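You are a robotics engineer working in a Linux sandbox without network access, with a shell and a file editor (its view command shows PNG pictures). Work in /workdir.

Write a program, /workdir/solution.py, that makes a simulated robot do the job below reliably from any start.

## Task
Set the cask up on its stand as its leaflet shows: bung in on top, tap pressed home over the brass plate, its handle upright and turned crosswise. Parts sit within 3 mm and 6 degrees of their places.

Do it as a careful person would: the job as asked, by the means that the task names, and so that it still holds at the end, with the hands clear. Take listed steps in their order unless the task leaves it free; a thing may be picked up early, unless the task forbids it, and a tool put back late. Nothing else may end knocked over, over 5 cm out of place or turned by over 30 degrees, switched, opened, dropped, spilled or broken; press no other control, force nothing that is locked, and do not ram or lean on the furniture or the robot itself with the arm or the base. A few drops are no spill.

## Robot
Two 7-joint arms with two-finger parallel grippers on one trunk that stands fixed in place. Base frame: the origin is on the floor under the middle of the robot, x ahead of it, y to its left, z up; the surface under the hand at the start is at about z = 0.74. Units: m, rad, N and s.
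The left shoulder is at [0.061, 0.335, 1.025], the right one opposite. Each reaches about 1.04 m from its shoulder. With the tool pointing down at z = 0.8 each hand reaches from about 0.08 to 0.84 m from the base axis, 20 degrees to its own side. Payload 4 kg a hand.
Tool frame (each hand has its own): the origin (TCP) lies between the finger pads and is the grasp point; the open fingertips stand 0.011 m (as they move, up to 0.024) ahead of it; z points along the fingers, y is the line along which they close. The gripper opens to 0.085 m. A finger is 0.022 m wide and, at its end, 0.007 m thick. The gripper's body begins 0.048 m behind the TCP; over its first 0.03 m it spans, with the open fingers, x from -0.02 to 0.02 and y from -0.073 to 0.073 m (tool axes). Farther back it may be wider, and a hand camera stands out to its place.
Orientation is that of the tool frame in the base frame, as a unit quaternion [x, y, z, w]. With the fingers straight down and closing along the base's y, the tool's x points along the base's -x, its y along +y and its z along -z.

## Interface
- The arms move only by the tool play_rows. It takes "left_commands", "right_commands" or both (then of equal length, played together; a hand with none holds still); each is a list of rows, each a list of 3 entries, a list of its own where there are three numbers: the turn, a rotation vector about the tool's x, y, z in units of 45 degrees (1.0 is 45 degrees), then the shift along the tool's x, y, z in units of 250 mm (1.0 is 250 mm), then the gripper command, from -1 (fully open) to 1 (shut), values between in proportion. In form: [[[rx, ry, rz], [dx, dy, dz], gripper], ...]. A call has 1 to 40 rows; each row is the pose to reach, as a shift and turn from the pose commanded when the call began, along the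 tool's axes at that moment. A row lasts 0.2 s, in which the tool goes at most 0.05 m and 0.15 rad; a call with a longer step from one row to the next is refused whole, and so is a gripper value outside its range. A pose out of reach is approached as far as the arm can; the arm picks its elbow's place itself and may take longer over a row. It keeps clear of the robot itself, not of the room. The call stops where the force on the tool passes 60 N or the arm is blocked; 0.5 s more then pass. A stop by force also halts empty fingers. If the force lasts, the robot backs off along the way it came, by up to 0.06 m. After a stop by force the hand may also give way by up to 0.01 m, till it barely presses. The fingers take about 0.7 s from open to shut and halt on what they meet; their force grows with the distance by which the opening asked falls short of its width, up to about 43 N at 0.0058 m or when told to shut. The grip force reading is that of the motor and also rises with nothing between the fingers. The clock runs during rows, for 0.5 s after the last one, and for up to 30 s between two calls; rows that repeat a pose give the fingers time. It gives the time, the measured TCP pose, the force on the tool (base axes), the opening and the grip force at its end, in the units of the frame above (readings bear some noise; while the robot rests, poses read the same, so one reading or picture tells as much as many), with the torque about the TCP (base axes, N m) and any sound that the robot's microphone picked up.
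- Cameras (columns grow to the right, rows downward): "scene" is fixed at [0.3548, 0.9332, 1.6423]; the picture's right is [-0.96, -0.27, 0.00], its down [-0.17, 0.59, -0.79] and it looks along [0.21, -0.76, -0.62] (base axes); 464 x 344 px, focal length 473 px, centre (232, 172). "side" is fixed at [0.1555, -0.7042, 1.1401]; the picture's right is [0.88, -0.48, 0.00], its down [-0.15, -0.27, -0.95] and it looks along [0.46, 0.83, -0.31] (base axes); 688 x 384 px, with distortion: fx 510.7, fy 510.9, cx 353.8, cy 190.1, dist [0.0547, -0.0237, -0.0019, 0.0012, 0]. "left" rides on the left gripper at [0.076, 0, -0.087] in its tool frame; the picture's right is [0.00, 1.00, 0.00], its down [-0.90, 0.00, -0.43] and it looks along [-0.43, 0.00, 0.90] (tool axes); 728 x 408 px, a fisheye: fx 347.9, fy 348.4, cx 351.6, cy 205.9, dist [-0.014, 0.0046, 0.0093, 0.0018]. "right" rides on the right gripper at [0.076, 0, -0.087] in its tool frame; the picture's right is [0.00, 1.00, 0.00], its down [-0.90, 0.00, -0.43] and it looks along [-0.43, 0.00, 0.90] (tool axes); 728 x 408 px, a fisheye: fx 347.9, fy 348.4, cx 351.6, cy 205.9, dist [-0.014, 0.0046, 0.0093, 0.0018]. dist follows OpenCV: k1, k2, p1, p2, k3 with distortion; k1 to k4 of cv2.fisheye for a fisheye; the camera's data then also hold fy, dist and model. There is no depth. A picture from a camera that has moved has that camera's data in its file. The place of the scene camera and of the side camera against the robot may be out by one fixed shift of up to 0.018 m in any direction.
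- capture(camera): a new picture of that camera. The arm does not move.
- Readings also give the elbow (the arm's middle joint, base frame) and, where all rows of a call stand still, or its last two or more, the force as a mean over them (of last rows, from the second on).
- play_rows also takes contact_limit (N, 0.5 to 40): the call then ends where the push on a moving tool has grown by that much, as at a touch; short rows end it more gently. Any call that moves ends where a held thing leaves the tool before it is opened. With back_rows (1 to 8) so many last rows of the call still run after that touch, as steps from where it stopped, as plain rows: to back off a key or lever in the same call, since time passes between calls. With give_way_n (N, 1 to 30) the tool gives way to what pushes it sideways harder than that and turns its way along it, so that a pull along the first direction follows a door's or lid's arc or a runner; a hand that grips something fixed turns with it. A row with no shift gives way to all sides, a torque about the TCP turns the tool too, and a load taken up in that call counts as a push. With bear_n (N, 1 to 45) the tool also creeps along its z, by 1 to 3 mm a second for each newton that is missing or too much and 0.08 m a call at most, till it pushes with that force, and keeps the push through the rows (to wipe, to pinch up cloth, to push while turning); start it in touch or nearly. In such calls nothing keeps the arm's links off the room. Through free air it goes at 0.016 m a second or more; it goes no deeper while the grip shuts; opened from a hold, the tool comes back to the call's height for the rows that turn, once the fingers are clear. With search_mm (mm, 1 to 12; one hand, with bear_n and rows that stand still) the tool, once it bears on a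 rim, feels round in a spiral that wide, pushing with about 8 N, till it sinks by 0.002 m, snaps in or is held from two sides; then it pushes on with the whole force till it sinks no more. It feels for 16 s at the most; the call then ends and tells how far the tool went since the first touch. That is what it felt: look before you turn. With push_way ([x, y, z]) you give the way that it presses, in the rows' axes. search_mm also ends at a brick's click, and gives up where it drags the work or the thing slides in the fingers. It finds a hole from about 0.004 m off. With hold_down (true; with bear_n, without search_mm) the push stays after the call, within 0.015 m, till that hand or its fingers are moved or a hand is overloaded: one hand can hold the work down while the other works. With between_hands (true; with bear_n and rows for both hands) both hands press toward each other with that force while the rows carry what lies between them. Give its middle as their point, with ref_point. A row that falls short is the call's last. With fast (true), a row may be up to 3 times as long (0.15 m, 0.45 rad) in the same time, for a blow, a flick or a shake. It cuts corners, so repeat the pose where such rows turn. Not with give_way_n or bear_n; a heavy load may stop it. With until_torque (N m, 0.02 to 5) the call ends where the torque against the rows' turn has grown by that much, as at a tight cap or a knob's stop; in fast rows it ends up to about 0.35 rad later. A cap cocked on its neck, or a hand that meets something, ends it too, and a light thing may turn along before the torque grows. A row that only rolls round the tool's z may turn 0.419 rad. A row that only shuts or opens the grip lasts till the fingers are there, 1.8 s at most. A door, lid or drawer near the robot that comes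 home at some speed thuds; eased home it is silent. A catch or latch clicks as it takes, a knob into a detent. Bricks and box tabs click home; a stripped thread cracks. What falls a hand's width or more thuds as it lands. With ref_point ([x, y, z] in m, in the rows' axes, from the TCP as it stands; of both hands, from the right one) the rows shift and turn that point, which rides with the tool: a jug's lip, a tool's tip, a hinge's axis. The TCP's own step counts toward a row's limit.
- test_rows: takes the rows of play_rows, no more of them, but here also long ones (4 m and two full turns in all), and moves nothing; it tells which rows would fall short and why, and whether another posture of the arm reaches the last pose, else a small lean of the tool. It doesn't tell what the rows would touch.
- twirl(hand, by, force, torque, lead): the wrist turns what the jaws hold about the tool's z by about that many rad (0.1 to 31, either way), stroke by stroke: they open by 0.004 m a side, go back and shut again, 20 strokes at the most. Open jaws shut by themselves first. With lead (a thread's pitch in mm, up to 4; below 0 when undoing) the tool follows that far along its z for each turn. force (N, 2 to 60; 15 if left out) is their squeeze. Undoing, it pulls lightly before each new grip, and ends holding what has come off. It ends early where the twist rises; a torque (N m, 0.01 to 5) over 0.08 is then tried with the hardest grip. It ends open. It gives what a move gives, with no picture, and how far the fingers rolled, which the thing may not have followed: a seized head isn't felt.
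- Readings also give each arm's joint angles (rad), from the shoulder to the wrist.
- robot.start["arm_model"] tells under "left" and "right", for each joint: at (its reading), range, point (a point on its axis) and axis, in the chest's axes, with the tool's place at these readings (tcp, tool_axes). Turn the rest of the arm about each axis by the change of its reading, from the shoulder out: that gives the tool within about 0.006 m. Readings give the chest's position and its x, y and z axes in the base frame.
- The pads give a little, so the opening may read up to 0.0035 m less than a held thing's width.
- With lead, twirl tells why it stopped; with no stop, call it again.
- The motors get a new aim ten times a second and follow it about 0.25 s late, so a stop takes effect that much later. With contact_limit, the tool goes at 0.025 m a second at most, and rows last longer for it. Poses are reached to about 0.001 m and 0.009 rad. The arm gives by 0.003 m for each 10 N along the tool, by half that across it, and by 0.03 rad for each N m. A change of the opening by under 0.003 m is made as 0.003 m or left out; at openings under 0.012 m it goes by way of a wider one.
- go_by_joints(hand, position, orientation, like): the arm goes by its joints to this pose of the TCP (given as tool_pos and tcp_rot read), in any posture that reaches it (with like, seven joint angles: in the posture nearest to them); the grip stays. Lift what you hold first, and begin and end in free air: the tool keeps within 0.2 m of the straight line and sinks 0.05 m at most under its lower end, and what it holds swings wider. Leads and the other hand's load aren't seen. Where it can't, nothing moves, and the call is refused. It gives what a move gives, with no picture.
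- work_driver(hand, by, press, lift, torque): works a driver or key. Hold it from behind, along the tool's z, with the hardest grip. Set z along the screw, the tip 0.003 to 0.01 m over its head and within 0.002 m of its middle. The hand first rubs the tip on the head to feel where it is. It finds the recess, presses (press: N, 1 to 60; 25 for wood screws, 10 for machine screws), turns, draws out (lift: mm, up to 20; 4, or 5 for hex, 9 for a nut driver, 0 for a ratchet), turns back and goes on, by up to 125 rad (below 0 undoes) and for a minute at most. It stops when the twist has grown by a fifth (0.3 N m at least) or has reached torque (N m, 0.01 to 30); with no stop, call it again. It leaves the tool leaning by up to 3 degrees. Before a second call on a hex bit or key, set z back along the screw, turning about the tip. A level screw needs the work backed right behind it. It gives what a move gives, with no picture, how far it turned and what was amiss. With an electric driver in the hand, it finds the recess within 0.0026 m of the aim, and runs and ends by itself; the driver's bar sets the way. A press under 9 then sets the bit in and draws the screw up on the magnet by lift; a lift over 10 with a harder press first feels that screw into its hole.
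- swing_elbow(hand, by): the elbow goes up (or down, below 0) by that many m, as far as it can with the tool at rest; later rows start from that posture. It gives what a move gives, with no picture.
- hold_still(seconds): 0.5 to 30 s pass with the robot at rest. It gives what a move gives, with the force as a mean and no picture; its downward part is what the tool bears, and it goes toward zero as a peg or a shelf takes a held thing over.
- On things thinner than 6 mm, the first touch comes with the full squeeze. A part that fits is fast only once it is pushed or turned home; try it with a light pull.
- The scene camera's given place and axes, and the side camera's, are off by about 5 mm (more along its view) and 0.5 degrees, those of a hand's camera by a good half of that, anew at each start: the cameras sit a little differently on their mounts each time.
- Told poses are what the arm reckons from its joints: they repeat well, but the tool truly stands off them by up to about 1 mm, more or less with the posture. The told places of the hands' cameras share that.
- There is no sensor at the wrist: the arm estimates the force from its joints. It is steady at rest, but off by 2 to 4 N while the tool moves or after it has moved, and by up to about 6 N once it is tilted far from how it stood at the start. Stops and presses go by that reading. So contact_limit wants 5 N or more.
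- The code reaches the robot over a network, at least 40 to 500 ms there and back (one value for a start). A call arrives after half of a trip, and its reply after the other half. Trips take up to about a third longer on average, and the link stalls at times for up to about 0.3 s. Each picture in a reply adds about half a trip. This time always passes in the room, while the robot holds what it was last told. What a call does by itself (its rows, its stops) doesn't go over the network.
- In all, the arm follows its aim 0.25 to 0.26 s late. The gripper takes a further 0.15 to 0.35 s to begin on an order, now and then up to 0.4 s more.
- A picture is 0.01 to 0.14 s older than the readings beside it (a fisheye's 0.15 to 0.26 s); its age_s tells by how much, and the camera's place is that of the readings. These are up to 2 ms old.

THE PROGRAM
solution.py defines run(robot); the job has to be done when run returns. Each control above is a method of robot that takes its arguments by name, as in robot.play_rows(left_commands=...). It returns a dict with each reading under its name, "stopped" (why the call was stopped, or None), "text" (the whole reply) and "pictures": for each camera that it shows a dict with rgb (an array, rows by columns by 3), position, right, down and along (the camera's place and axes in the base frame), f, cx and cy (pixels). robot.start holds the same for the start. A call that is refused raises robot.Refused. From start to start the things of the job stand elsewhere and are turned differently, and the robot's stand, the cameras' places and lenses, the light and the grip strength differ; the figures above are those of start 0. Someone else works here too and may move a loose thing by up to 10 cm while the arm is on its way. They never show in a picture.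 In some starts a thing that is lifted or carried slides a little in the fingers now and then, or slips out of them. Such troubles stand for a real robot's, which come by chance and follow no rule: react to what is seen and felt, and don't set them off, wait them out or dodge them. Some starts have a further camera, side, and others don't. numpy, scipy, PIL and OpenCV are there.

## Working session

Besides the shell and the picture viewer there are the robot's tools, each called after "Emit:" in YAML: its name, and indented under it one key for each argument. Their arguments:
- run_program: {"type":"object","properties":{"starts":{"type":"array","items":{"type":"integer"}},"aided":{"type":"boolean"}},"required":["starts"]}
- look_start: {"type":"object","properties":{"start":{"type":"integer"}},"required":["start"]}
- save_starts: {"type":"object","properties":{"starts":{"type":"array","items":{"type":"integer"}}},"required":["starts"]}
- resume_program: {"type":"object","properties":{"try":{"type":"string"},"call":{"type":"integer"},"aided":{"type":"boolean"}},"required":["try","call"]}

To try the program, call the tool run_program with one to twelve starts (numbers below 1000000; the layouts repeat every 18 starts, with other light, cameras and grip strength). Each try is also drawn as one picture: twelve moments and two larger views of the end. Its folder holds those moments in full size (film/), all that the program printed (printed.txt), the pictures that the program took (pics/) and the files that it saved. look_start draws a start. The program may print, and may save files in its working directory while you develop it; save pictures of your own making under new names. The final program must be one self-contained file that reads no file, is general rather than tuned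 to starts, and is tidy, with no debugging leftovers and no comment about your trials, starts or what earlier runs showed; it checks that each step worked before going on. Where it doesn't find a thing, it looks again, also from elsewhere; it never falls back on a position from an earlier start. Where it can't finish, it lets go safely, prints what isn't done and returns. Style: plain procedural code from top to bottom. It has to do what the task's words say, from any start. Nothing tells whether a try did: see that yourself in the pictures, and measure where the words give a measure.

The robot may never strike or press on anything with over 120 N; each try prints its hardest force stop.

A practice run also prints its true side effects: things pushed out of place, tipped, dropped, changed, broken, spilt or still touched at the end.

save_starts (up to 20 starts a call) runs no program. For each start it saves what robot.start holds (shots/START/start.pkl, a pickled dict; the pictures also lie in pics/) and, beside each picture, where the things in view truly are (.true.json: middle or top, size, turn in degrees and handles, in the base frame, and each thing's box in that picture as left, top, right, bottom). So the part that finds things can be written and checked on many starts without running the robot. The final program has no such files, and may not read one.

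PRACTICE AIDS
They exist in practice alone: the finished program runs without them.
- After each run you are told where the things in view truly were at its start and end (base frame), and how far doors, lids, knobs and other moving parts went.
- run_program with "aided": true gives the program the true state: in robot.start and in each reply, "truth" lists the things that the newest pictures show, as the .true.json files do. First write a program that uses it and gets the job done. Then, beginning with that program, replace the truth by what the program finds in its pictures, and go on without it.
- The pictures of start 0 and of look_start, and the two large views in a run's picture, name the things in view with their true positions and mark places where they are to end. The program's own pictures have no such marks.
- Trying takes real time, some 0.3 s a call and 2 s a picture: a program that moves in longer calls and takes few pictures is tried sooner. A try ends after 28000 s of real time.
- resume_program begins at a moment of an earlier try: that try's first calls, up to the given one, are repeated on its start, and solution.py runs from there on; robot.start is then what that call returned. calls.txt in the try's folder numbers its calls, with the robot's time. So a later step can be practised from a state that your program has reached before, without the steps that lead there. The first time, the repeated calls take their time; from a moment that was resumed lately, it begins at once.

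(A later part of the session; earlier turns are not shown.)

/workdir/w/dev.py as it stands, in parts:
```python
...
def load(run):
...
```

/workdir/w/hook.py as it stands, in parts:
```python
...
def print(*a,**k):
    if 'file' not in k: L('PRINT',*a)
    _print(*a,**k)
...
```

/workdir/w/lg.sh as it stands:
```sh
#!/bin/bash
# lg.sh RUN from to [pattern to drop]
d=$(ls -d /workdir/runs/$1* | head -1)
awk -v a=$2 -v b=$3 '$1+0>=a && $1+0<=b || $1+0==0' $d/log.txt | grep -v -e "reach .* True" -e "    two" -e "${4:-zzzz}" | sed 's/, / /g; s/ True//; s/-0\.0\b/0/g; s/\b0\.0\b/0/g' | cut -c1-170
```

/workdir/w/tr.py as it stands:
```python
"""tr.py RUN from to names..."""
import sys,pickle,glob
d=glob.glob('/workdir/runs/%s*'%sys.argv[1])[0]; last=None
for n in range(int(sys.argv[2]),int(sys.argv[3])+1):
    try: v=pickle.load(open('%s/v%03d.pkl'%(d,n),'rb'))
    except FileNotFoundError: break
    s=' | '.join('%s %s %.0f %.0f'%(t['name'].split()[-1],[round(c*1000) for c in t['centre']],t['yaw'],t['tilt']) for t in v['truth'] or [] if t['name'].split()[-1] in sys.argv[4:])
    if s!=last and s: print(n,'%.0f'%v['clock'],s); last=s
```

```bash
cd /workdir; ls runs; w/lg.sh 019 0 1000 | head -190
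```

```text
002_start7
003_start7
004_start7
005_start7
006_start7
007_start7
008_start7
009_start7
010_start7
011_start7
012_start7
013_start11
013_start15
013_start4
013_start5
014_start10
014_start6
015_start6
016_start4
016_start9
017_start7
018_start7
019_start7
020_start7
4   search plinth: 0.67 (2 views 1s)
4   search board: 0.63 (2 views 0s)
52   search leaflet: 0.85 (11 views 3s)
52   search cask: 0.96 (11 views 1s)
52   search first cradle: 0.96 (11 views 1s)
52   search second cradle: 0.95 (11 views 0s)
52   search tap: 0.93 (11 views 1s)
52   search bung: 0.91 (11 views 3s)
52   search handle: 0.96 (11 views 3s)
52   refit cask v[8 9 10] 0.96 d [0 0 0] [0.1 0 0] err [0 -0.5 0.4] tilt 90
52 plan first cradle 5s right open 28 hold [0 0 13.0] pick yaw -90 [0.2 -0.1] goal yaw -90 [0 0]
69   refit first cradle v[11] 0.92 d [0.2 0 -0.1] [0.1 0 0.1] err [0.5 -0.6 -0.1] tilt 0
69   refit second cradle v[11] 0.95 d [0.1 0.2 -0.1] [-0.1 0.2 -0.2] err [0.3 -0.4 0.1] tilt 0
69   refit tap v[11] 0.98 d [0.7 0 0] [0 0 0.1] err [1.0 -0.5 0.1] tilt 90
72   refit first cradle v[11 12] 0.94 d [0 -0.2 -0.4] [-0.3 0.1 -0.1] err [0.5 -0.7 -0.4] tilt 0
82   refit plinth v[13] 1.00 d [0.1 -0.1 -0.3] [0 0 0] err [0.1 -0.5 -0.3] tilt 0
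82   grip v[13] 0.90 0s w 12.0 d [-0.2 0.4 0] [0.1 0.4 0.1] err [-0.2 -1.1 -0.6] tilt 1
91   refit plinth v[13 14] 1.00 d [0 -0.1 -0.1] [-0.1 0.1 0] err [0.2 -0.7 -0.3] tilt 0
92   refit plinth v[15] 1.00 d [-0.3 0.5 0.7] [0 0 0] err [-0.2 -0.2 0.4] tilt 0
92   grip v[14 15] 0.91 0s w 12.0 d [0.3 0.4 -0.3] [-0.1 0.1 -0.4] err [0.7 -0.7 -0.3] tilt 0
102   advance right gone 15.6 of 22.0 lag [-0.3 0 -6.7] F [-2.4 -4.2 6.7] moved [0.6 0.6 -15.6]
116   refit plinth v[16 17] 1.00 d [0.3 0.4 -0.1] [0 0 0] err [0.5 -0.3 -0.4] tilt 0
116   refit first cradle v[16 17] 0.91 d [0.2 0 0.3] [0 -0.2 0.1] err [0 -0.2 0] tilt 0
116 MISFIT first cradle 0.7 mm 0.4 deg [0.5 0 0.4]
116 plan second cradle 0s right open 28 hold [0 0 13.0] pick yaw -90 [0 -0.1] goal yaw -90 [-0.1 0.1]
120   refit second cradle v[18] 0.95 d [0.5 -0.2 -0.2] [0.2 0.1 0.1] err [0.7 -0.8 0] tilt 0
120   refit tap v[18] 0.97 d [0.5 -0.1 -0.1] [0 0 0.2] err [0.8 -0.6 0] tilt 90
120   refit handle v[18] 0.98 d [0.3 -0.1 0] [0 0.1 0] err [0.6 -0.7 0.1] tilt 0
120   refit bung v[18] 0.88 d [0.3 -0.1 0] [0 0 0] err [0.6 -0.6 -0.1] tilt 0
123   refit second cradle v[18 19] 0.94 d [-0.2 0 -0.2] [0 0 -0.2] err [0.5 -0.8 -0.2] tilt 0
134   refit plinth v[20] 1.00 d [0.1 -0.1 0.1] [0 -0.2 0] err [0.6 -0.4 -0.3] tilt 0
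134   grip v[20] 0.83 0s w 12.0 d [0.1 0.5 0.2] [0 -0.6 0.2] err [0 -1.1 -0.6] tilt 0
143   refit plinth v[20 21] 1.00 d [0 0 0.2] [0 0 0] err [0.5 -0.3 -0.1] tilt 0
144   refit plinth v[22] 0.99 d [-0.3 0.7 0.4] [0 0 0] err [0.2 0.4 0.3] tilt 0
144   grip v[21 22] 0.86 0s w 12.0 d [0.6 0.4 3.6] [-0.3 -0.2 -0.2] err [0.4 -1.3 0.5] tilt 0
154   advance right gone 15.7 of 22.0 lag [-0.9 0.2 -6.2] F [-0.6 -3.0 9.1] moved [0.4 0.5 -15.7]
167   refit plinth v[23 24] 1.00 d [0 0.1 0] [0 0 0] err [0.5 -1.2 -0.1] tilt 0
167   refit second cradle v[23 24] 0.91 d [-0.1 -0.3 -0.2] [-0.2 0.3 0.2] err [1.0 -1.0 -0.3] tilt 0
167 MISFIT second cradle 0.5 mm 0.2 deg [0.5 0.2 -0.1]
174   refit cask v[25 26] 0.94 d [0.2 0 -0.5] [-0.2 -0.2 0] err [0.2 -0.6 -0.1] tilt 90
178   refit cask v[27 28] 0.79 d [-0.1 0.4 0.7] [0 0 -0.2] err [0.1 -0.1 0.6] tilt 90
184 MISFIT cask 226.4 mm 0.4 deg [-30.2 220.0 -43.9]
184     !! 150 ['stopped in row 1 (left hand): the held thing left the tool; the commanded pose is now the measured one'] stopped in row 1 (left hand): the held thing lef
185 PRINT the arms were stopped: stopped in row 1 (left hand): the held thing left the tool; the commanded pose is now the measured one
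191   refit cask v[29 30] 0.92 d [0 -0.4 -0.8] [-3.6 0 0.7] err [0.1 -0.6 -0.2] tilt 90
195   refit cask v[31 32] 0.80 d [0.1 1.0 1.0] [0 0 0.1] err [0.2 0.4 0.8] tilt 90
203 MISFIT cask 226.8 mm 3.4 deg [-30.1 220.6 -43.6]
209   refit cask v[33 34] 0.76 d [0.6 -0.8 0.9] [-0.4 0.1 -0.2] err [-0.1 -0.4 0.9] tilt 90
219   refit cask v[35 36] 0.78 d [0.9 -1.3 0.3] [0.3 -0.1 0.5] err [0 -0.2 1.2] tilt 90
219   refit plinth v[35 36] 0.97 d [0.5 0.2 -0.1] [0 0 -0.3] err [1.0 -1.0 -0.2] tilt 0
224   refit cask v[37 38] 0.76 d [-0.5 0.9 -0.1] [0.5 -0.1 -0.2] err [0.3 -1.1 0.8] tilt 90
224   refit plinth v[37 38] 0.90 d [0 0.3 -0.1] [0 0 0] err [1.0 -0.8 -0.3] tilt 0
228   refit cask v[39 40] 0.76 d [0.4 0 -0.1] [-0.6 0.1 0.3] err [0.3 -0.8 0.6] tilt 90
238   refit cask v[41 42] 0.95 d [0.2 -0.2 0.2] [1.4 -0.1 -0.5] err [0.5 -1.0 0] tilt 90
238   refit plinth v[41 42] 0.87 d [-0.1 -0.1 -0.2] [0 0 -0.1] err [1.0 -0.9 -0.5] tilt 0
238 MISFIT cask 0.9 mm 1.8 deg [0.8 0 0.5]
242   refit cask v[43 44] 0.96 d [0 0.2 0.1] [0.4 0 -0.1] err [0.5 -0.7 0.2] tilt 90
246   refit cask v[45 46] 0.82 d [-0.1 -0.2 0.4] [0 0 0.4] err [0.5 -1.0 0.6] tilt 90
252 MISFIT cask 1.2 mm 2.2 deg [0.7 0 1.0]
256   refit cask v[47 48] 0.74 d [0.5 0.2 0.1] [0.3 0.2 0.1] err [-0.1 -0.8 1.1] tilt 90
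260   refit cask v[49 50] 0.73 d [-0.4 -0.4 0.4] [0.1 -0.2 0] err [-0.3 -0.4 0.4] tilt 90
260   refit plinth v[49 50] 0.69 d [0.1 -0.7 0.1] [0 0 0.3] err [1.1 -1.7 -0.4] tilt 0
264   refit cask v[51 52] 0.81 d [-0.4 -0.5 -0.8] [0.1 -0.1 0] err [0.4 -1.0 0.8] tilt 90
264   refit plinth v[51 52] 0.90 d [-0.2 0 0.1] [0 0 -0.1] err [0.9 -1.6 -0.3] tilt 0
268   refit cask v[53 54] 0.80 d [0.7 0.6 0.6] [-0.1 0 0.1] err [0.4 -0.9 0.3] tilt 90
277   refit cask v[55 56] 0.93 d [-0.2 0.1 0] [0.1 -0.1 -0.5] err [0.2 -0.8 -0.1] tilt 90
277   refit plinth v[55 56] 0.90 d [0.1 0.3 -0.1] [0 0 -0.1] err [1.0 -1.4 -0.4] tilt 0
277 MISFIT cask 0.7 mm 0.3 deg [0.4 0.5 0.3]
277 plan tap 0s right open 38 hold [-22.0 0 18.7] pick yaw -0 [-0.2 -0.1] goal yaw -0 [0.2 -0.1]
287   refit tap v[57] 0.96 d [0.2 0 0] [0.1 -0.2 0] err [0.5 -0.5 0] tilt 90
287   refit bung v[57] 0.89 d [-0.2 0 -0.1] [0 0 0] err [0.1 -0.5 -0.2] tilt 0
289   refit tap v[57 58] 0.93 d [0.1 0.1 -0.2] [-0.1 -0.1 0] err [0.6 -0.4 -0.2] tilt 90
300   refit cask v[59] 0.92 d [-0.2 -0.5 0.5] [0 0.1 0] err [0 -1.3 0.4] tilt 90
300   grip v[59] 0.94 0s w 21.9 d [-0.3 -1.1 -0.1] [-0.1 0.1 -0.1] err [-0.1 -0.7 -0.2] tilt 90
309   refit cask v[59 60] 0.93 d [-0.1 0 0.3] [0 0 0] err [-0.1 -1.3 0.7] tilt 90
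310   refit cask v[61] 0.97 d [0.4 1.1 -0.3] [0 0 0] err [0.2 -0.2 0.4] tilt 90
310   grip v[60 61] 0.91 0s w 21.9 d [0.8 0.1 -0.8] [0 -0.1 -0.1] err [-0.8 -0.8 0.5] tilt 90
318   advance left gone 4.8 of 5.5 lag [-0.1 0.5 -2.4] F [1.3 0.8 -1.6] moved [-4.8 -0.3 -0.6]
328   advance right gone 22.9 of 28.0 lag [5.9 -0.7 0.4] F [-9.0 -1.7 0.2] moved [22.9 0.4 0.6]
337     !! 304 ['heard: snap'] None
356   refit plinth v[62 63] 0.98 d [-0.7 0.6 0.3] [0 0 0.2] err [0.3 -0.7 -0.1] tilt 0
356   refit cask v[62 63] 0.94 d [-1.9 0.6 -0.2] [0 0 0] err [-0.1 -0.7 0.6] tilt 90
356   refit tap v[62 63] 0.97 d [0.7 0.1 0.9] [0.6 -1.1 -0.1] err [-0.2 -0.8 -0.4] tilt 90
356 MISFIT tap 1.0 mm 1.0 deg [0.4 0.3 -0.9]
356 MISFIT cask 1.3 mm 0.5 deg [-1.2 -0.1 0.6]
356 plan handle 0s right open 52 hold [4.0 0 30.7] pick yaw -114 [-0.1 0] goal yaw -0 [0.2 -0.1]
362   refit handle v[64] 0.99 d [0.2 0.2 -0.1] [-0.2 0.1 0.2] err [0.4 -0.4 0.1] tilt 0
365   refit handle v[64 65] 0.99 d [0 0 -0.1] [0 0 0.3] err [0.4 -0.4 0] tilt 0
377   refit tap v[66] 1.00 d [0.5 0 -0.1] [0 0 -0.2] err [0 -1.1 0.3] tilt 90
377   grip v[66] 0.92 0s w 36.0 d [-0.7 -0.6 -0.4] [0 0.2 0] err [0.6 0.2 -0.7] tilt 0
386   refit tap v[66 67] 0.95 d [0.2 0.3 -1.0] [0.1 -0.1 0] err [0.1 -0.8 -0.7] tilt 90
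388   refit tap v[68] 0.95 d [0.6 -1.0 -0.7] [0 0 0] err [0.7 -1.8 -1.4] tilt 90
388   grip v[67 68] 0.56 1s w 36.0 d [-0.7 -0.5 5.9] [0 1.4 0] err [0.5 -0.7 -1.4] tilt 0
403   advance right gone 36.8 of 41.0 lag [2.2 -0.5 -3.5] F [-0.3 -1.4 4.9] moved [-1.4 0.9 -36.8]
415   refit plinth v[69 70] 0.99 d [0.3 0.1 0.2] [0 0 -0.1] err [0.7 -0.6 0.1] tilt 0
415   refit tap v[69 70] 0.90 d [-0.1 -0.1 -0.1] [-0.4 1.2 0.3] err [0 -0.9 -0.8] tilt 90
415   refit handle v[69 70] 0.89 d [1.8 0 3.9] [-1.5 -3.3 -0.6] err [0.4 -0.8 1.5] tilt 0
415 MISFIT handle 2.2 mm 4.8 deg [0.4 0 2.1]
415 PRINT the handle does not sit right
415 plan handle 1s right open 52 hold [7.5 0 30.7] pick yaw -1 [-1.3 -3.6] goal yaw -0 [0.2 -0.1]
419   refit handle v[71] 0.88 d [-0.2 0 0.1] [-0.1 0.4 -0.4] err [0.2 -0.8 1.6] tilt 0
421   refit handle v[71 72] 0.92 d [0.2 0.2 -0.6] [0 0.1 0.5] err [0.4 -0.7 1.0] tilt 0
431   refit tap v[73] 1.00 d [0.7 -0.2 -0.2] [0 0 0.1] err [0.1 -1.3 0.3] tilt 90
431   grip v[73] 0.80 0s w 36.0 d [0.5 -0.5 0.5] [0 -0.4 0] err [0.2 0 2.1] tilt 3
439   refit tap v[73 74] 0.95 d [0.1 0.2 -0.7] [-0.1 -0.1 0.1] err [0.2 -1.1 -0.4] tilt 90
440   refit tap v[75] 0.92 d [0.6 -0.7 -0.6] [0 0 0] err [0.8 -1.8 -1.1] tilt 90
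440   grip v[74 75] 0.40 1s w 36.0 d [-0.5 -0.2 6.5] [0 5.1 0] err [0.2 -0.9 -0.3] tilt 4
455   advance right gone 36.9 of 41.0 lag [1.4 -0.6 -4.5] F [-0.6 -1.3 7.1] moved [-1.0 1.1 -36.9]
468   refit plinth v[76 77] 1.00 d [-0.2 -0.1 0] [0 0 0] err [0.5 -0.8 0.1] tilt 0
468   refit tap v[76 77] 0.96 d [0.8 0.3 0.1] [-0.1 0.3 0.1] err [-0.1 -0.8 -0.3] tilt 90
468   refit handle v[76 77] 0.93 d [0.6 -0.7 1.2] [-0.9 0.9 -0.3] err [-0.8 -1.5 0.1] tilt 0
468 MISFIT handle 0.9 mm 1.0 deg [-0.5 -0.7 0.4]
468 plan bung 1s right open 48 hold [0 0 24.2] pick yaw -15 [0 0] goal yaw -15 [0.2 -0.1]
472   refit bung v[78] 0.96 d [0 0.1 -0.1] [0 0 0] err [0.3 -0.4 -0.2] tilt 0
475   refit bung v[78 79] 0.95 d [0 0 -0.1] [0 -0.1 0] err [0.3 -0.5 -0.3] tilt 0
487   refit cask v[80] 0.99 d [0.8 0.5 -0.5] [-0.8 0.1 0.3] err [-0.3 -0.2 0.1] tilt 90
487   grip v[80] 0.84 0s w 31.5 d [0 -0.6 0.1] [0 -0.1 0] err [0.4 -0.4 -0.3] tilt 0
496   refit cask v[80 81] 0.99 d [0 -0.1 0.1] [-0.2 0 0] err [-0.3 -0.3 0.2] tilt 90
497   refit cask v[82] 0.99 d [0.4 0.4 -0.3] [0 0 0] err [0.1 0.2 -0.1] tilt 90
497   grip v[81 82] 0.44 1s w 31.2 d [0.5 0.1 3.1] [0 2.4 0] err [-0.6 -0.5 0.2] tilt 1
508   advance right gone 15.7 of 22.0 lag [1.2 0.1 -6.6] F [-1.7 -1.1 9.4] moved [-0.4 -0.1 -15.7]
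516   advance right gone 1.0 of 20.0 lag [0.2 -0.8 -25.3] F [-3.1 -4.2 34.1] moved [0.9 1.0 -1.0]
526   refit plinth v[83 84] 0.94 d [-0.1 0.2 0] [0 0 -0.1] err [0.4 -0.6 0.1] tilt 0
526   refit cask v[83 84] 0.99 d [0.7 0.1 -0.2] [0 -0.1 0.1] err [0.4 -1.2 0] tilt 90
526   refit bung v[83 84] 0.79 d [-0.4 -0.2 -2.3] [0.5 -1.1 0] err [-0.4 -0.9 -0.5] tilt 1
526 MISFIT bung 2.6 mm 2.2 deg [-0.6 0.6 -2.5]
526 PRINT the bung does not sit right
529 PRINT 529 s robot 528 s real done 5 setbacks ['cask' 'handle' 'bung']
```

```bash
cd /workdir; python3 -c "
import json
for t in json.load(open('shots/7/pics/000_scene.true.json')): print(t)
" | cut -c1-260; python3 w/tr.py 019 74 90 handle bung; w/lg.sh 020 0 2000 | tail -25; awk '$1>=176 && $1<=238' runs/019*/log.txt | grep two | sed 's/, / /g' | cut -c1-170
```

```text
time_s
things
74 439 handle [450, 51, 892] -91 4 | bung [345, -153, 765] 37 0
76 465 handle [452, 52, 852] -90 0 | bung [345, -153, 765] 37 0
80 487 handle [451, 51, 852] -84 0 | bung [585, -1, 1012] 36 0
81 496 handle [451, 51, 852] -84 0 | bung [538, 51, 928] 41 1
83 524 handle [452, 51, 852] -84 1 | bung [539, 53, 902] 41 1
621   advance right gone 1.8 of 3.0 lag [0.7 -0.4 -1.8] F [0.1 -0.7 2.7] moved [0.1 -0.2 -1.8]
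621 press cask [542 50 847] -90 90 | handle [455 50 852] -84 1 | bung [542 51 901] 41 1 F [0.1 -0.7 2.7]
622   advance right gone 0.3 of 3.0 lag [0.6 -0.5 -4.5] F [-0.3 -1.1 5.7] moved [0.1 0.1 -0.3]
622 press cask [543 50 847] -90 90 | handle [455 50 852] -84 1 | bung [542 51 901] 41 1 F [-0.3 -1.1 5.7]
623   advance right gone 0.4 of 3.0 lag [0.4 -0.6 -7.1] F [0.1 -1.9 11.9] moved [0.2 0.1 -0.4]
623 press cask [543 50 847] -90 90 | handle [455 51 851] -84 1 | bung [542 51 901] 41 2 F [0.1 -1.9 11.9]
624   advance right gone 0.2 of 3.0 lag [0.3 -0.7 -9.9] F [-1.5 -1.9 16.6] moved [0.1 0.1 -0.2]
624 press cask [543 50 847] -90 90 | handle [456 51 851] -84 1 | bung [542 51 901] 41 2 F [-1.5 -1.9 16.6]
625   advance right gone 0.2 of 3.0 lag [0.2 -0.9 -12.7] F [-2.2 -3.5 22.0] moved [0.1 0.2 -0.2]
625 press cask [543 50 847] -91 90 | handle [456 51 851] -85 1 | bung [542 51 901] 40 2 F [-2.2 -3.5 22.0]
626   advance right gone 0.3 of 3.0 lag [0.2 -1.1 -15.4] F [-1.7 -3.6 26.9] moved [0 0.2 -0.3]
626 press cask [543 50 847] -91 90 | handle [456 51 851] -85 1 | bung [543 51 901] 40 2 F [-1.7 -3.6 26.9]
627   advance right gone 0.1 of 3.0 lag [0.1 -1.3 -18.3] F [-2.1 -4.3 29.7] moved [0.1 0.2 -0.1]
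627 press cask [543 50 847] -91 90 | handle [456 51 851] -85 1 | bung [543 51 901] 40 2 F [-2.1 -4.3 29.7]
628   advance right gone 0.1 of 3.0 lag [0.1 -2.1 -21.2] F [-3.1 -5.5 34.7] moved [0 0.8 -0.1]
628 press cask [544 50 847] -91 90 | handle [456 51 851] -85 1 | bung [543 52 901] 40 2 F [-3.1 -5.5 34.7]
629   advance right gone 0.2 of 3.0 lag [0 -2.5 -24.0] F [-4.0 -6.7 39.8] moved [0.1 0.4 -0.2]
629 press cask [544 50 847] -91 90 | handle [456 52 851] -85 1 | bung [543 52 901] 40 2 F [-4.0 -6.7 39.8]
630   advance right gone 0.2 of 3.0 lag [-0.2 -2.5 -26.8] F [-4.9 -7.0 44.1] moved [0.2 0 -0.2]
630 press cask [544 50 847] -91 90 | handle [457 52 851] -85 2 | bung [543 52 901] 40 2 F [-4.9 -7.0 44.1]
633 off cask [544 50 847] -91 90 | handle [457 51 852] -84 1 | bung [544 52 901] 41 2 F [0.8 -0.1 -1.5]
634   advance left gone 0.1 of 4.0 lag [-4.4 1.3 -26.5] F [-3.1 6.9 44.6] moved [0 -0.1 -0.1]
635   advance left gone 0.1 of 4.0 lag [-4.5 1.5 -30.4] F [-4.5 8.2 51.5] moved [0.1 -0.2 -0.1]
636   advance left gone 0.2 of 4.0 lag [-4.7 1.7 -34.2] F [-6.2 9.9 58.6] moved [0.2 -0.2 -0.2]
636     !! 65 ['stopped in row 2 (left hand): the force on the tool passed its limit at 61 N (the readings are from after the stop); the commanded pose is now the mea'] s
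179     two r p [509.3 198.0 797.3] lag [-0.2 -0.5 -0.4] F [0.3 -1.2 -1.5] l p [510.4 341.8 796.7] lag [-1.1 -0.4 0.3] F [-0.2 2.7 -2.1]
180     two r p [509.2 198.1 796.9] lag [-0.4 1.9 -0.5] F [-0.7 -4.6 -1.8] l p [510.2 341.5 797.2] lag [-1.9 -3.5 0.0] F [1.8 5.9 -0.2]
181     two r p [509.3 198.3 795.7] lag [-0.6 4.3 0.7] F [-0.4 -8.2 -0.6] l p [509.9 341.3 798.1] lag [-2.5 -6.7 -1.1] F [0.4 10.5 -1.2]
182     two r p [509.4 198.8 795.9] lag [-1.0 6.5 1.7] F [-0.6 -11.1 -0.7] l p [509.6 341.4 796.9] lag [-2.7 -10.1 -1.1] F [2.0 15.4 0.8]
183     two r p [509.4 198.7 796.0] lag [-1.3 8.9 2.5] F [-2.0 -15.4 -0.6] l p [509.5 341.3 797.0] lag [-2.9 -13.7 -1.1] F [0.7 20.1 1.3]
184     two r p [509.5 198.8 796.0] lag [-1.8 11.2 3.4] F [-2.4 -18.7 -1.0] l p [509.3 341.1 797.0] lag [-2.8 -17.1 -1.1] F [-0.4 25.4 1.6]
185     two r p [510.5 196.4 797.5] lag [0.0 0.0 0.0] F [0.6 -2.1 -0.7] l p [509.3 338.8 799.4] lag [0.0 0.0 0.0] F [-0.9 0.8 -2.6]
197     two r p [510.0 197.1 798.9] lag [-0.3 0.2 0.1] F [1.6 -1.4 -1.2] l p [509.2 341.5 794.7] lag [-0.5 -0.3 -0.1] F [-0.9 3.3 -0.4]
198     two r p [509.7 198.1 798.3] lag [-0.4 2.1 0.6] F [0.8 -5.0 -0.6] l p [509.0 341.2 794.6] lag [-0.9 -3.1 -0.0] F [1.0 6.6 -0.9]
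199     two r p [509.9 198.2 798.3] lag [-0.6 4.6 1.2] F [-0.1 -8.7 0.7] l p [509.1 341.0 794.6] lag [-1.3 -6.4 0.1] F [-0.2 10.9 -0.1]
200     two r p [510.0 198.4 798.3] lag [-0.9 7.0 1.8] F [-1.2 -12.9 0.8] l p [508.9 341.0 794.8] lag [-1.5 -9.7 0.0] F [-0.3 14.8 0.0]
201     two r p [510.8 198.3 798.0] lag [-2.1 9.6 2.6] F [-1.5 -16.5 1.9] l p [508.0 340.7 794.4] lag [-0.8 -12.9 0.3] F [-0.1 20.3 -0.9]
203     two r p [511.2 198.1 798.0] lag [-3.6 12.5 3.5] F [1.3 -21.6 0.4] l p [508.8 340.1 794.4] lag [-0.9 -15.6 0.6] F [-2.9 22.7 -0.2]
206     two r p [512.5 196.8 876.5] lag [-4.9 13.8 6.1] F [-0.3 -21.9 -4.6] l p [509.6 339.0 875.5] lag [-1.7 -14.5 0.7] F [-0.1 20.6 -5.7]
206     two r p [510.6 197.7 880.3] lag [-5.9 14.3 5.9] F [1.2 -21.3 -3.1] l p [507.9 339.8 875.0] lag [-0.9 -14.1 1.5] F [-1.1 21.0 -6.2]
216     two r p [538.2 -21.0 879.1] lag [-3.7 13.5 3.3] F [2.2 -19.9 -1.0] l p [538.8 120.3 877.7] lag [-1.3 -13.6 2.6] F [-2.7 20.5 -4.8]
217     two r p [539.0 -20.5 874.4] lag [-3.3 13.7 4.2] F [1.9 -20.5 -4.2] l p [539.8 121.0 881.4] lag [-1.7 -14.0 1.8] F [-2.2 20.3 -4.1]
221     two r p [538.0 -18.9 842.8] lag [-4.0 13.3 4.5] F [1.8 -21.3 -3.3] l p [539.9 122.0 850.4] lag [-2.4 -13.7 1.4] F [-2.3 19.2 -1.3]
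222     two r p [536.3 -19.1 844.0] lag [-2.7 13.3 4.5] F [1.7 -20.1 -4.4] l p [538.5 122.1 849.1] lag [-2.1 -13.9 1.5] F [-0.9 19.9 -1.8]
225     two r p [537.3 -20.1 841.3] lag [-3.0 13.7 4.1] F [0.3 -20.7 -4.4] l p [539.1 121.4 846.1] lag [-2.3 -13.9 1.5] F [-1.7 19.9 -0.9]
226     two r p [537.8 -19.7 840.2] lag [-2.6 13.4 4.8] F [-0.1 -22.1 -5.3] l p [539.3 121.5 846.3] lag [-2.4 -13.9 1.3] F [-1.7 19.9 -0.7]
229     two r p [538.0 -19.9 839.0] lag [-2.8 13.6 4.0] F [0.9 -21.0 -4.3] l p [539.5 121.6 844.7] lag [-2.6 -14.0 0.9] F [0.1 21.2 -2.5]
230     two r p [537.9 -19.8 837.1] lag [-2.7 13.5 3.9] F [0.4 -22.1 -2.5] l p [539.3 121.7 842.9] lag [-2.4 -14.1 0.7] F [-0.5 20.2 -1.0]
231     two r p [538.3 -19.8 836.9] lag [-3.1 13.5 2.1] F [-1.1 -23.0 0.8] l p [539.7 121.7 842.7] lag [-2.8 -14.1 -1.1] F [-1.0 21.0 2.9]
233     two r p [537.8 -20.5 836.3] lag [0.5 0.2 0.6] F [1.0 -2.3 -0.5] l p [539.9 121.9 844.5] lag [-0.2 0.3 -1.8] F [-0.5 1.2 -3.1]
234     two r p [537.2 -30.9 834.9] lag [0.5 0.4 1.0] F [0.6 -0.5 -1.5] l p [540.4 131.7 846.2] lag [-0.4 0.2 -1.3] F [-1.5 -0.9 -1.5]
```

```bash
cd /workdir; python3 -c "
import json,glob
print(json.load(open('shots/7/pics/000_scene.true.json'))['things'][3])
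for s in range(18):
    T={}
    for f in glob.glob('shots/%d/pics/*.true.json'%s):
        for t in json.load(open(f))['things']: T[t['name']]=t
    B=[t for n,t in T.items() if 'plinth' in n][0]['centre']
    print(s,[round(b*1000) for b in B[:2]],' | '.join('%s %s y%.0f t%.0f'%(n.split()[-1][:4],[round((c-b)*1000) for c,b in zip(t['centre'],B[:2]+[0])],t['yaw'],t['tilt']) for n,t in sorted(T.items()) if n.split()[-1] in('handle','bung','tap','cask')))
"; awk '$1>=327 && $1<=340' runs/019*/log.txt | grep -e two -e '!!' | sed 's/, / /g' | cut -c1-170
```

```text
{'name': 'tap handle', 'centre': [0.554, -0.23, 0.775], 'size': [0.036, 0.013, 0.05], 'yaw': 157.0, 'tilt': 0, 'foot_top_z': [0.75, 0.8], 'box': [216, 113, 227, 132]}
0 [559, 0] cask [0, 220, 803] y-90 t90 | hand [-138, 30, 775] y-105 t0 | bung [44, -286, 765] y48 t0 | tap [-89, -160, 761] y-90 t90
1 [459, 0] cask [0, 220, 803] y-90 t90 | hand [19, -320, 775] y-168 t0 | bung [13, -116, 765] y-151 t0 | tap [-89, -160, 761] y-90 t90
2 [459, 50] cask [0, 220, 803] y-90 t90 | hand [-62, -395, 765] y135 t0 | bung [-13, -310, 765] y144 t0 | tap [-89, -160, 761] y-90 t90
3 [509, 50] cask [0, 220, 803] y-90 t90 | hand [34, -352, 775] y-5 t0 | bung [87, -320, 765] y85 t0 | tap [-89, -160, 761] y-90 t90
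4 [559, 0] cask [0, 220, 803] y-90 t90 | hand [173, -173, 765] y-171 t0 | bung [-40, -279, 765] y-152 t0 | tap [-89, -160, 761] y-90 t90
5 [459, 50] cask [0, 220, 803] y-90 t90 | hand [148, -280, 756] y-87 t90 | bung [-118, -328, 765] y-14 t0 | tap [-89, -160, 761] y-90 t90
6 [559, 0] cask [0, 220, 803] y-90 t90 | hand [-106, -258, 775] y-153 t0 | bung [-142, -205, 765] y-74 t0 | tap [-89, -160, 761] y-90 t90
7 [509, 50] cask [0, 220, 803] y-90 t90 | hand [45, -280, 775] y157 t0 | bung [-164, -203, 765] y37 t0 | tap [-89, -160, 761] y-90 t90
8 [459, 100] cask [0, 220, 803] y-90 t90 | hand [135, -39, 775] y59 t0 | bung [99, -303, 765] y123 t0 | tap [-89, -160, 761] y-90 t90
9 [459, -50] cask [0, 220, 803] y-90 t90 | hand [-145, -17, 775] y-109 t0 | bung [146, -174, 765] y-53 t0 | tap [-89, -160, 761] y-90 t90
10 [559, 150] cask [0, 220, 803] y-90 t90 | hand [13, -319, 775] y127 t0 | bung [-123, -324, 765] y91 t0 | tap [-89, -160, 761] y-90 t90
11 [409, 0] cask [0, 220, 803] y-90 t90 | hand [47, -345, 775] y94 t0 | bung [144, -231, 765] y73 t0 | tap [-89, -160, 761] y-90 t90
12 [459, 100] cask [0, 220, 803] y-90 t90 | hand [-130, -270, 775] y121 t0 | bung [-78, -110, 765] y-136 t0 | tap [-89, -160, 761] y-90 t90
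13 [559, 50] cask [0, 220, 803] y-90 t90 | hand [70, -284, 775] y-56 t0 | bung [105, -106, 765] y64 t0 | tap [-89, -160, 761] y-90 t90
14 [559, 150] cask [0, 220, 803] y-90 t90 | hand [-144, -124, 775] y164 t0 | bung [-115, -353, 765] y86 t0 | tap [-89, -160, 761] y-90 t90
15 [509, 50] cask [0, 220, 803] y-90 t90 | hand [-78, 99, 775] y13 t0 | bung [-145, -343, 765] y118 t0 | tap [-89, -160, 761] y-90 t90
16 [509, 0] cask [0, 220, 803] y-90 t90 | hand [-108, -93, 775] y-176 t0 | bung [-149, 19, 765] y-85 t0 | tap [-89, -160, 761] y-90 t90
17 [559, 150] cask [0, 220, 803] y-90 t90 | hand [-65, -377, 775] y125 t0 | bung [-14, -279, 765] y125 t0 | tap [-89, -160, 761] y-90 t90
329     two r p [441.5 52.1 866.9] lag [7.1 -0.9 0.4] F [-11.0 -2.3 0.9] l p [629.5 57.1 861.9] lag [-6.2 -1.0 -3.1] F [11.4 -1.1 -3.0]
331     two r p [440.6 52.1 867.1] lag [9.0 -1.1 0.2] F [-13.6 -3.1 1.1] l p [628.6 57.3 862.6] lag [-8.3 -1.9 -4.0] F [15.2 -0.4 -3.5]
332     two r p [440.4 52.2 867.2] lag [10.4 -1.3 -0.1] F [-16.0 -3.8 1.8] l p [628.2 57.5 862.9] lag [-10.7 -2.9 -5.0] F [18.1 -1.6 -2.1]
333     two r p [440.4 52.2 867.0] lag [11.7 -1.5 -0.0] F [-18.4 -4.4 3.6] l p [628.0 57.7 863.0] lag [-13.2 -4.0 -5.9] F [20.6 -1.2 -2.0]
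334     two r p [440.1 52.3 867.1] lag [13.3 -1.7 -0.2] F [-20.9 -3.9 4.1] l p [627.5 57.5 863.2] lag [-15.4 -4.9 -7.0] F [25.1 0.1 -1.7]
336     two r p [440.1 52.3 867.2] lag [14.8 -2.0 -0.4] F [-22.5 -4.0 4.9] l p [627.0 57.4 863.1] lag [-17.4 -5.7 -7.9] F [26.8 -0.7 -0.3]
337     two r p [439.7 52.4 867.4] lag [16.7 -2.3 -0.8] F [-25.0 -4.8 5.2] l p [626.5 57.3 863.0] lag [-19.4 -6.5 -8.8] F [29.3 -0.1 0.1]
337     !! 304 ['heard: snap'] None
338     two r p [439.9 52.1 866.0] lag [18.3 -2.3 0.3] F [-28.3 -4.7 3.5] l p [625.5 56.4 861.8] lag [-20.6 -6.4 -8.5] F [31.8 1.5 0.1]
340     two r p [439.5 52.0 865.6] lag [0.4 0.1 0.4] F [-1.4 -0.7 0.0] l p [625.0 55.3 864.2] lag [0.5 1.1 -2.4] F [2.9 1.0 -2.1]
```

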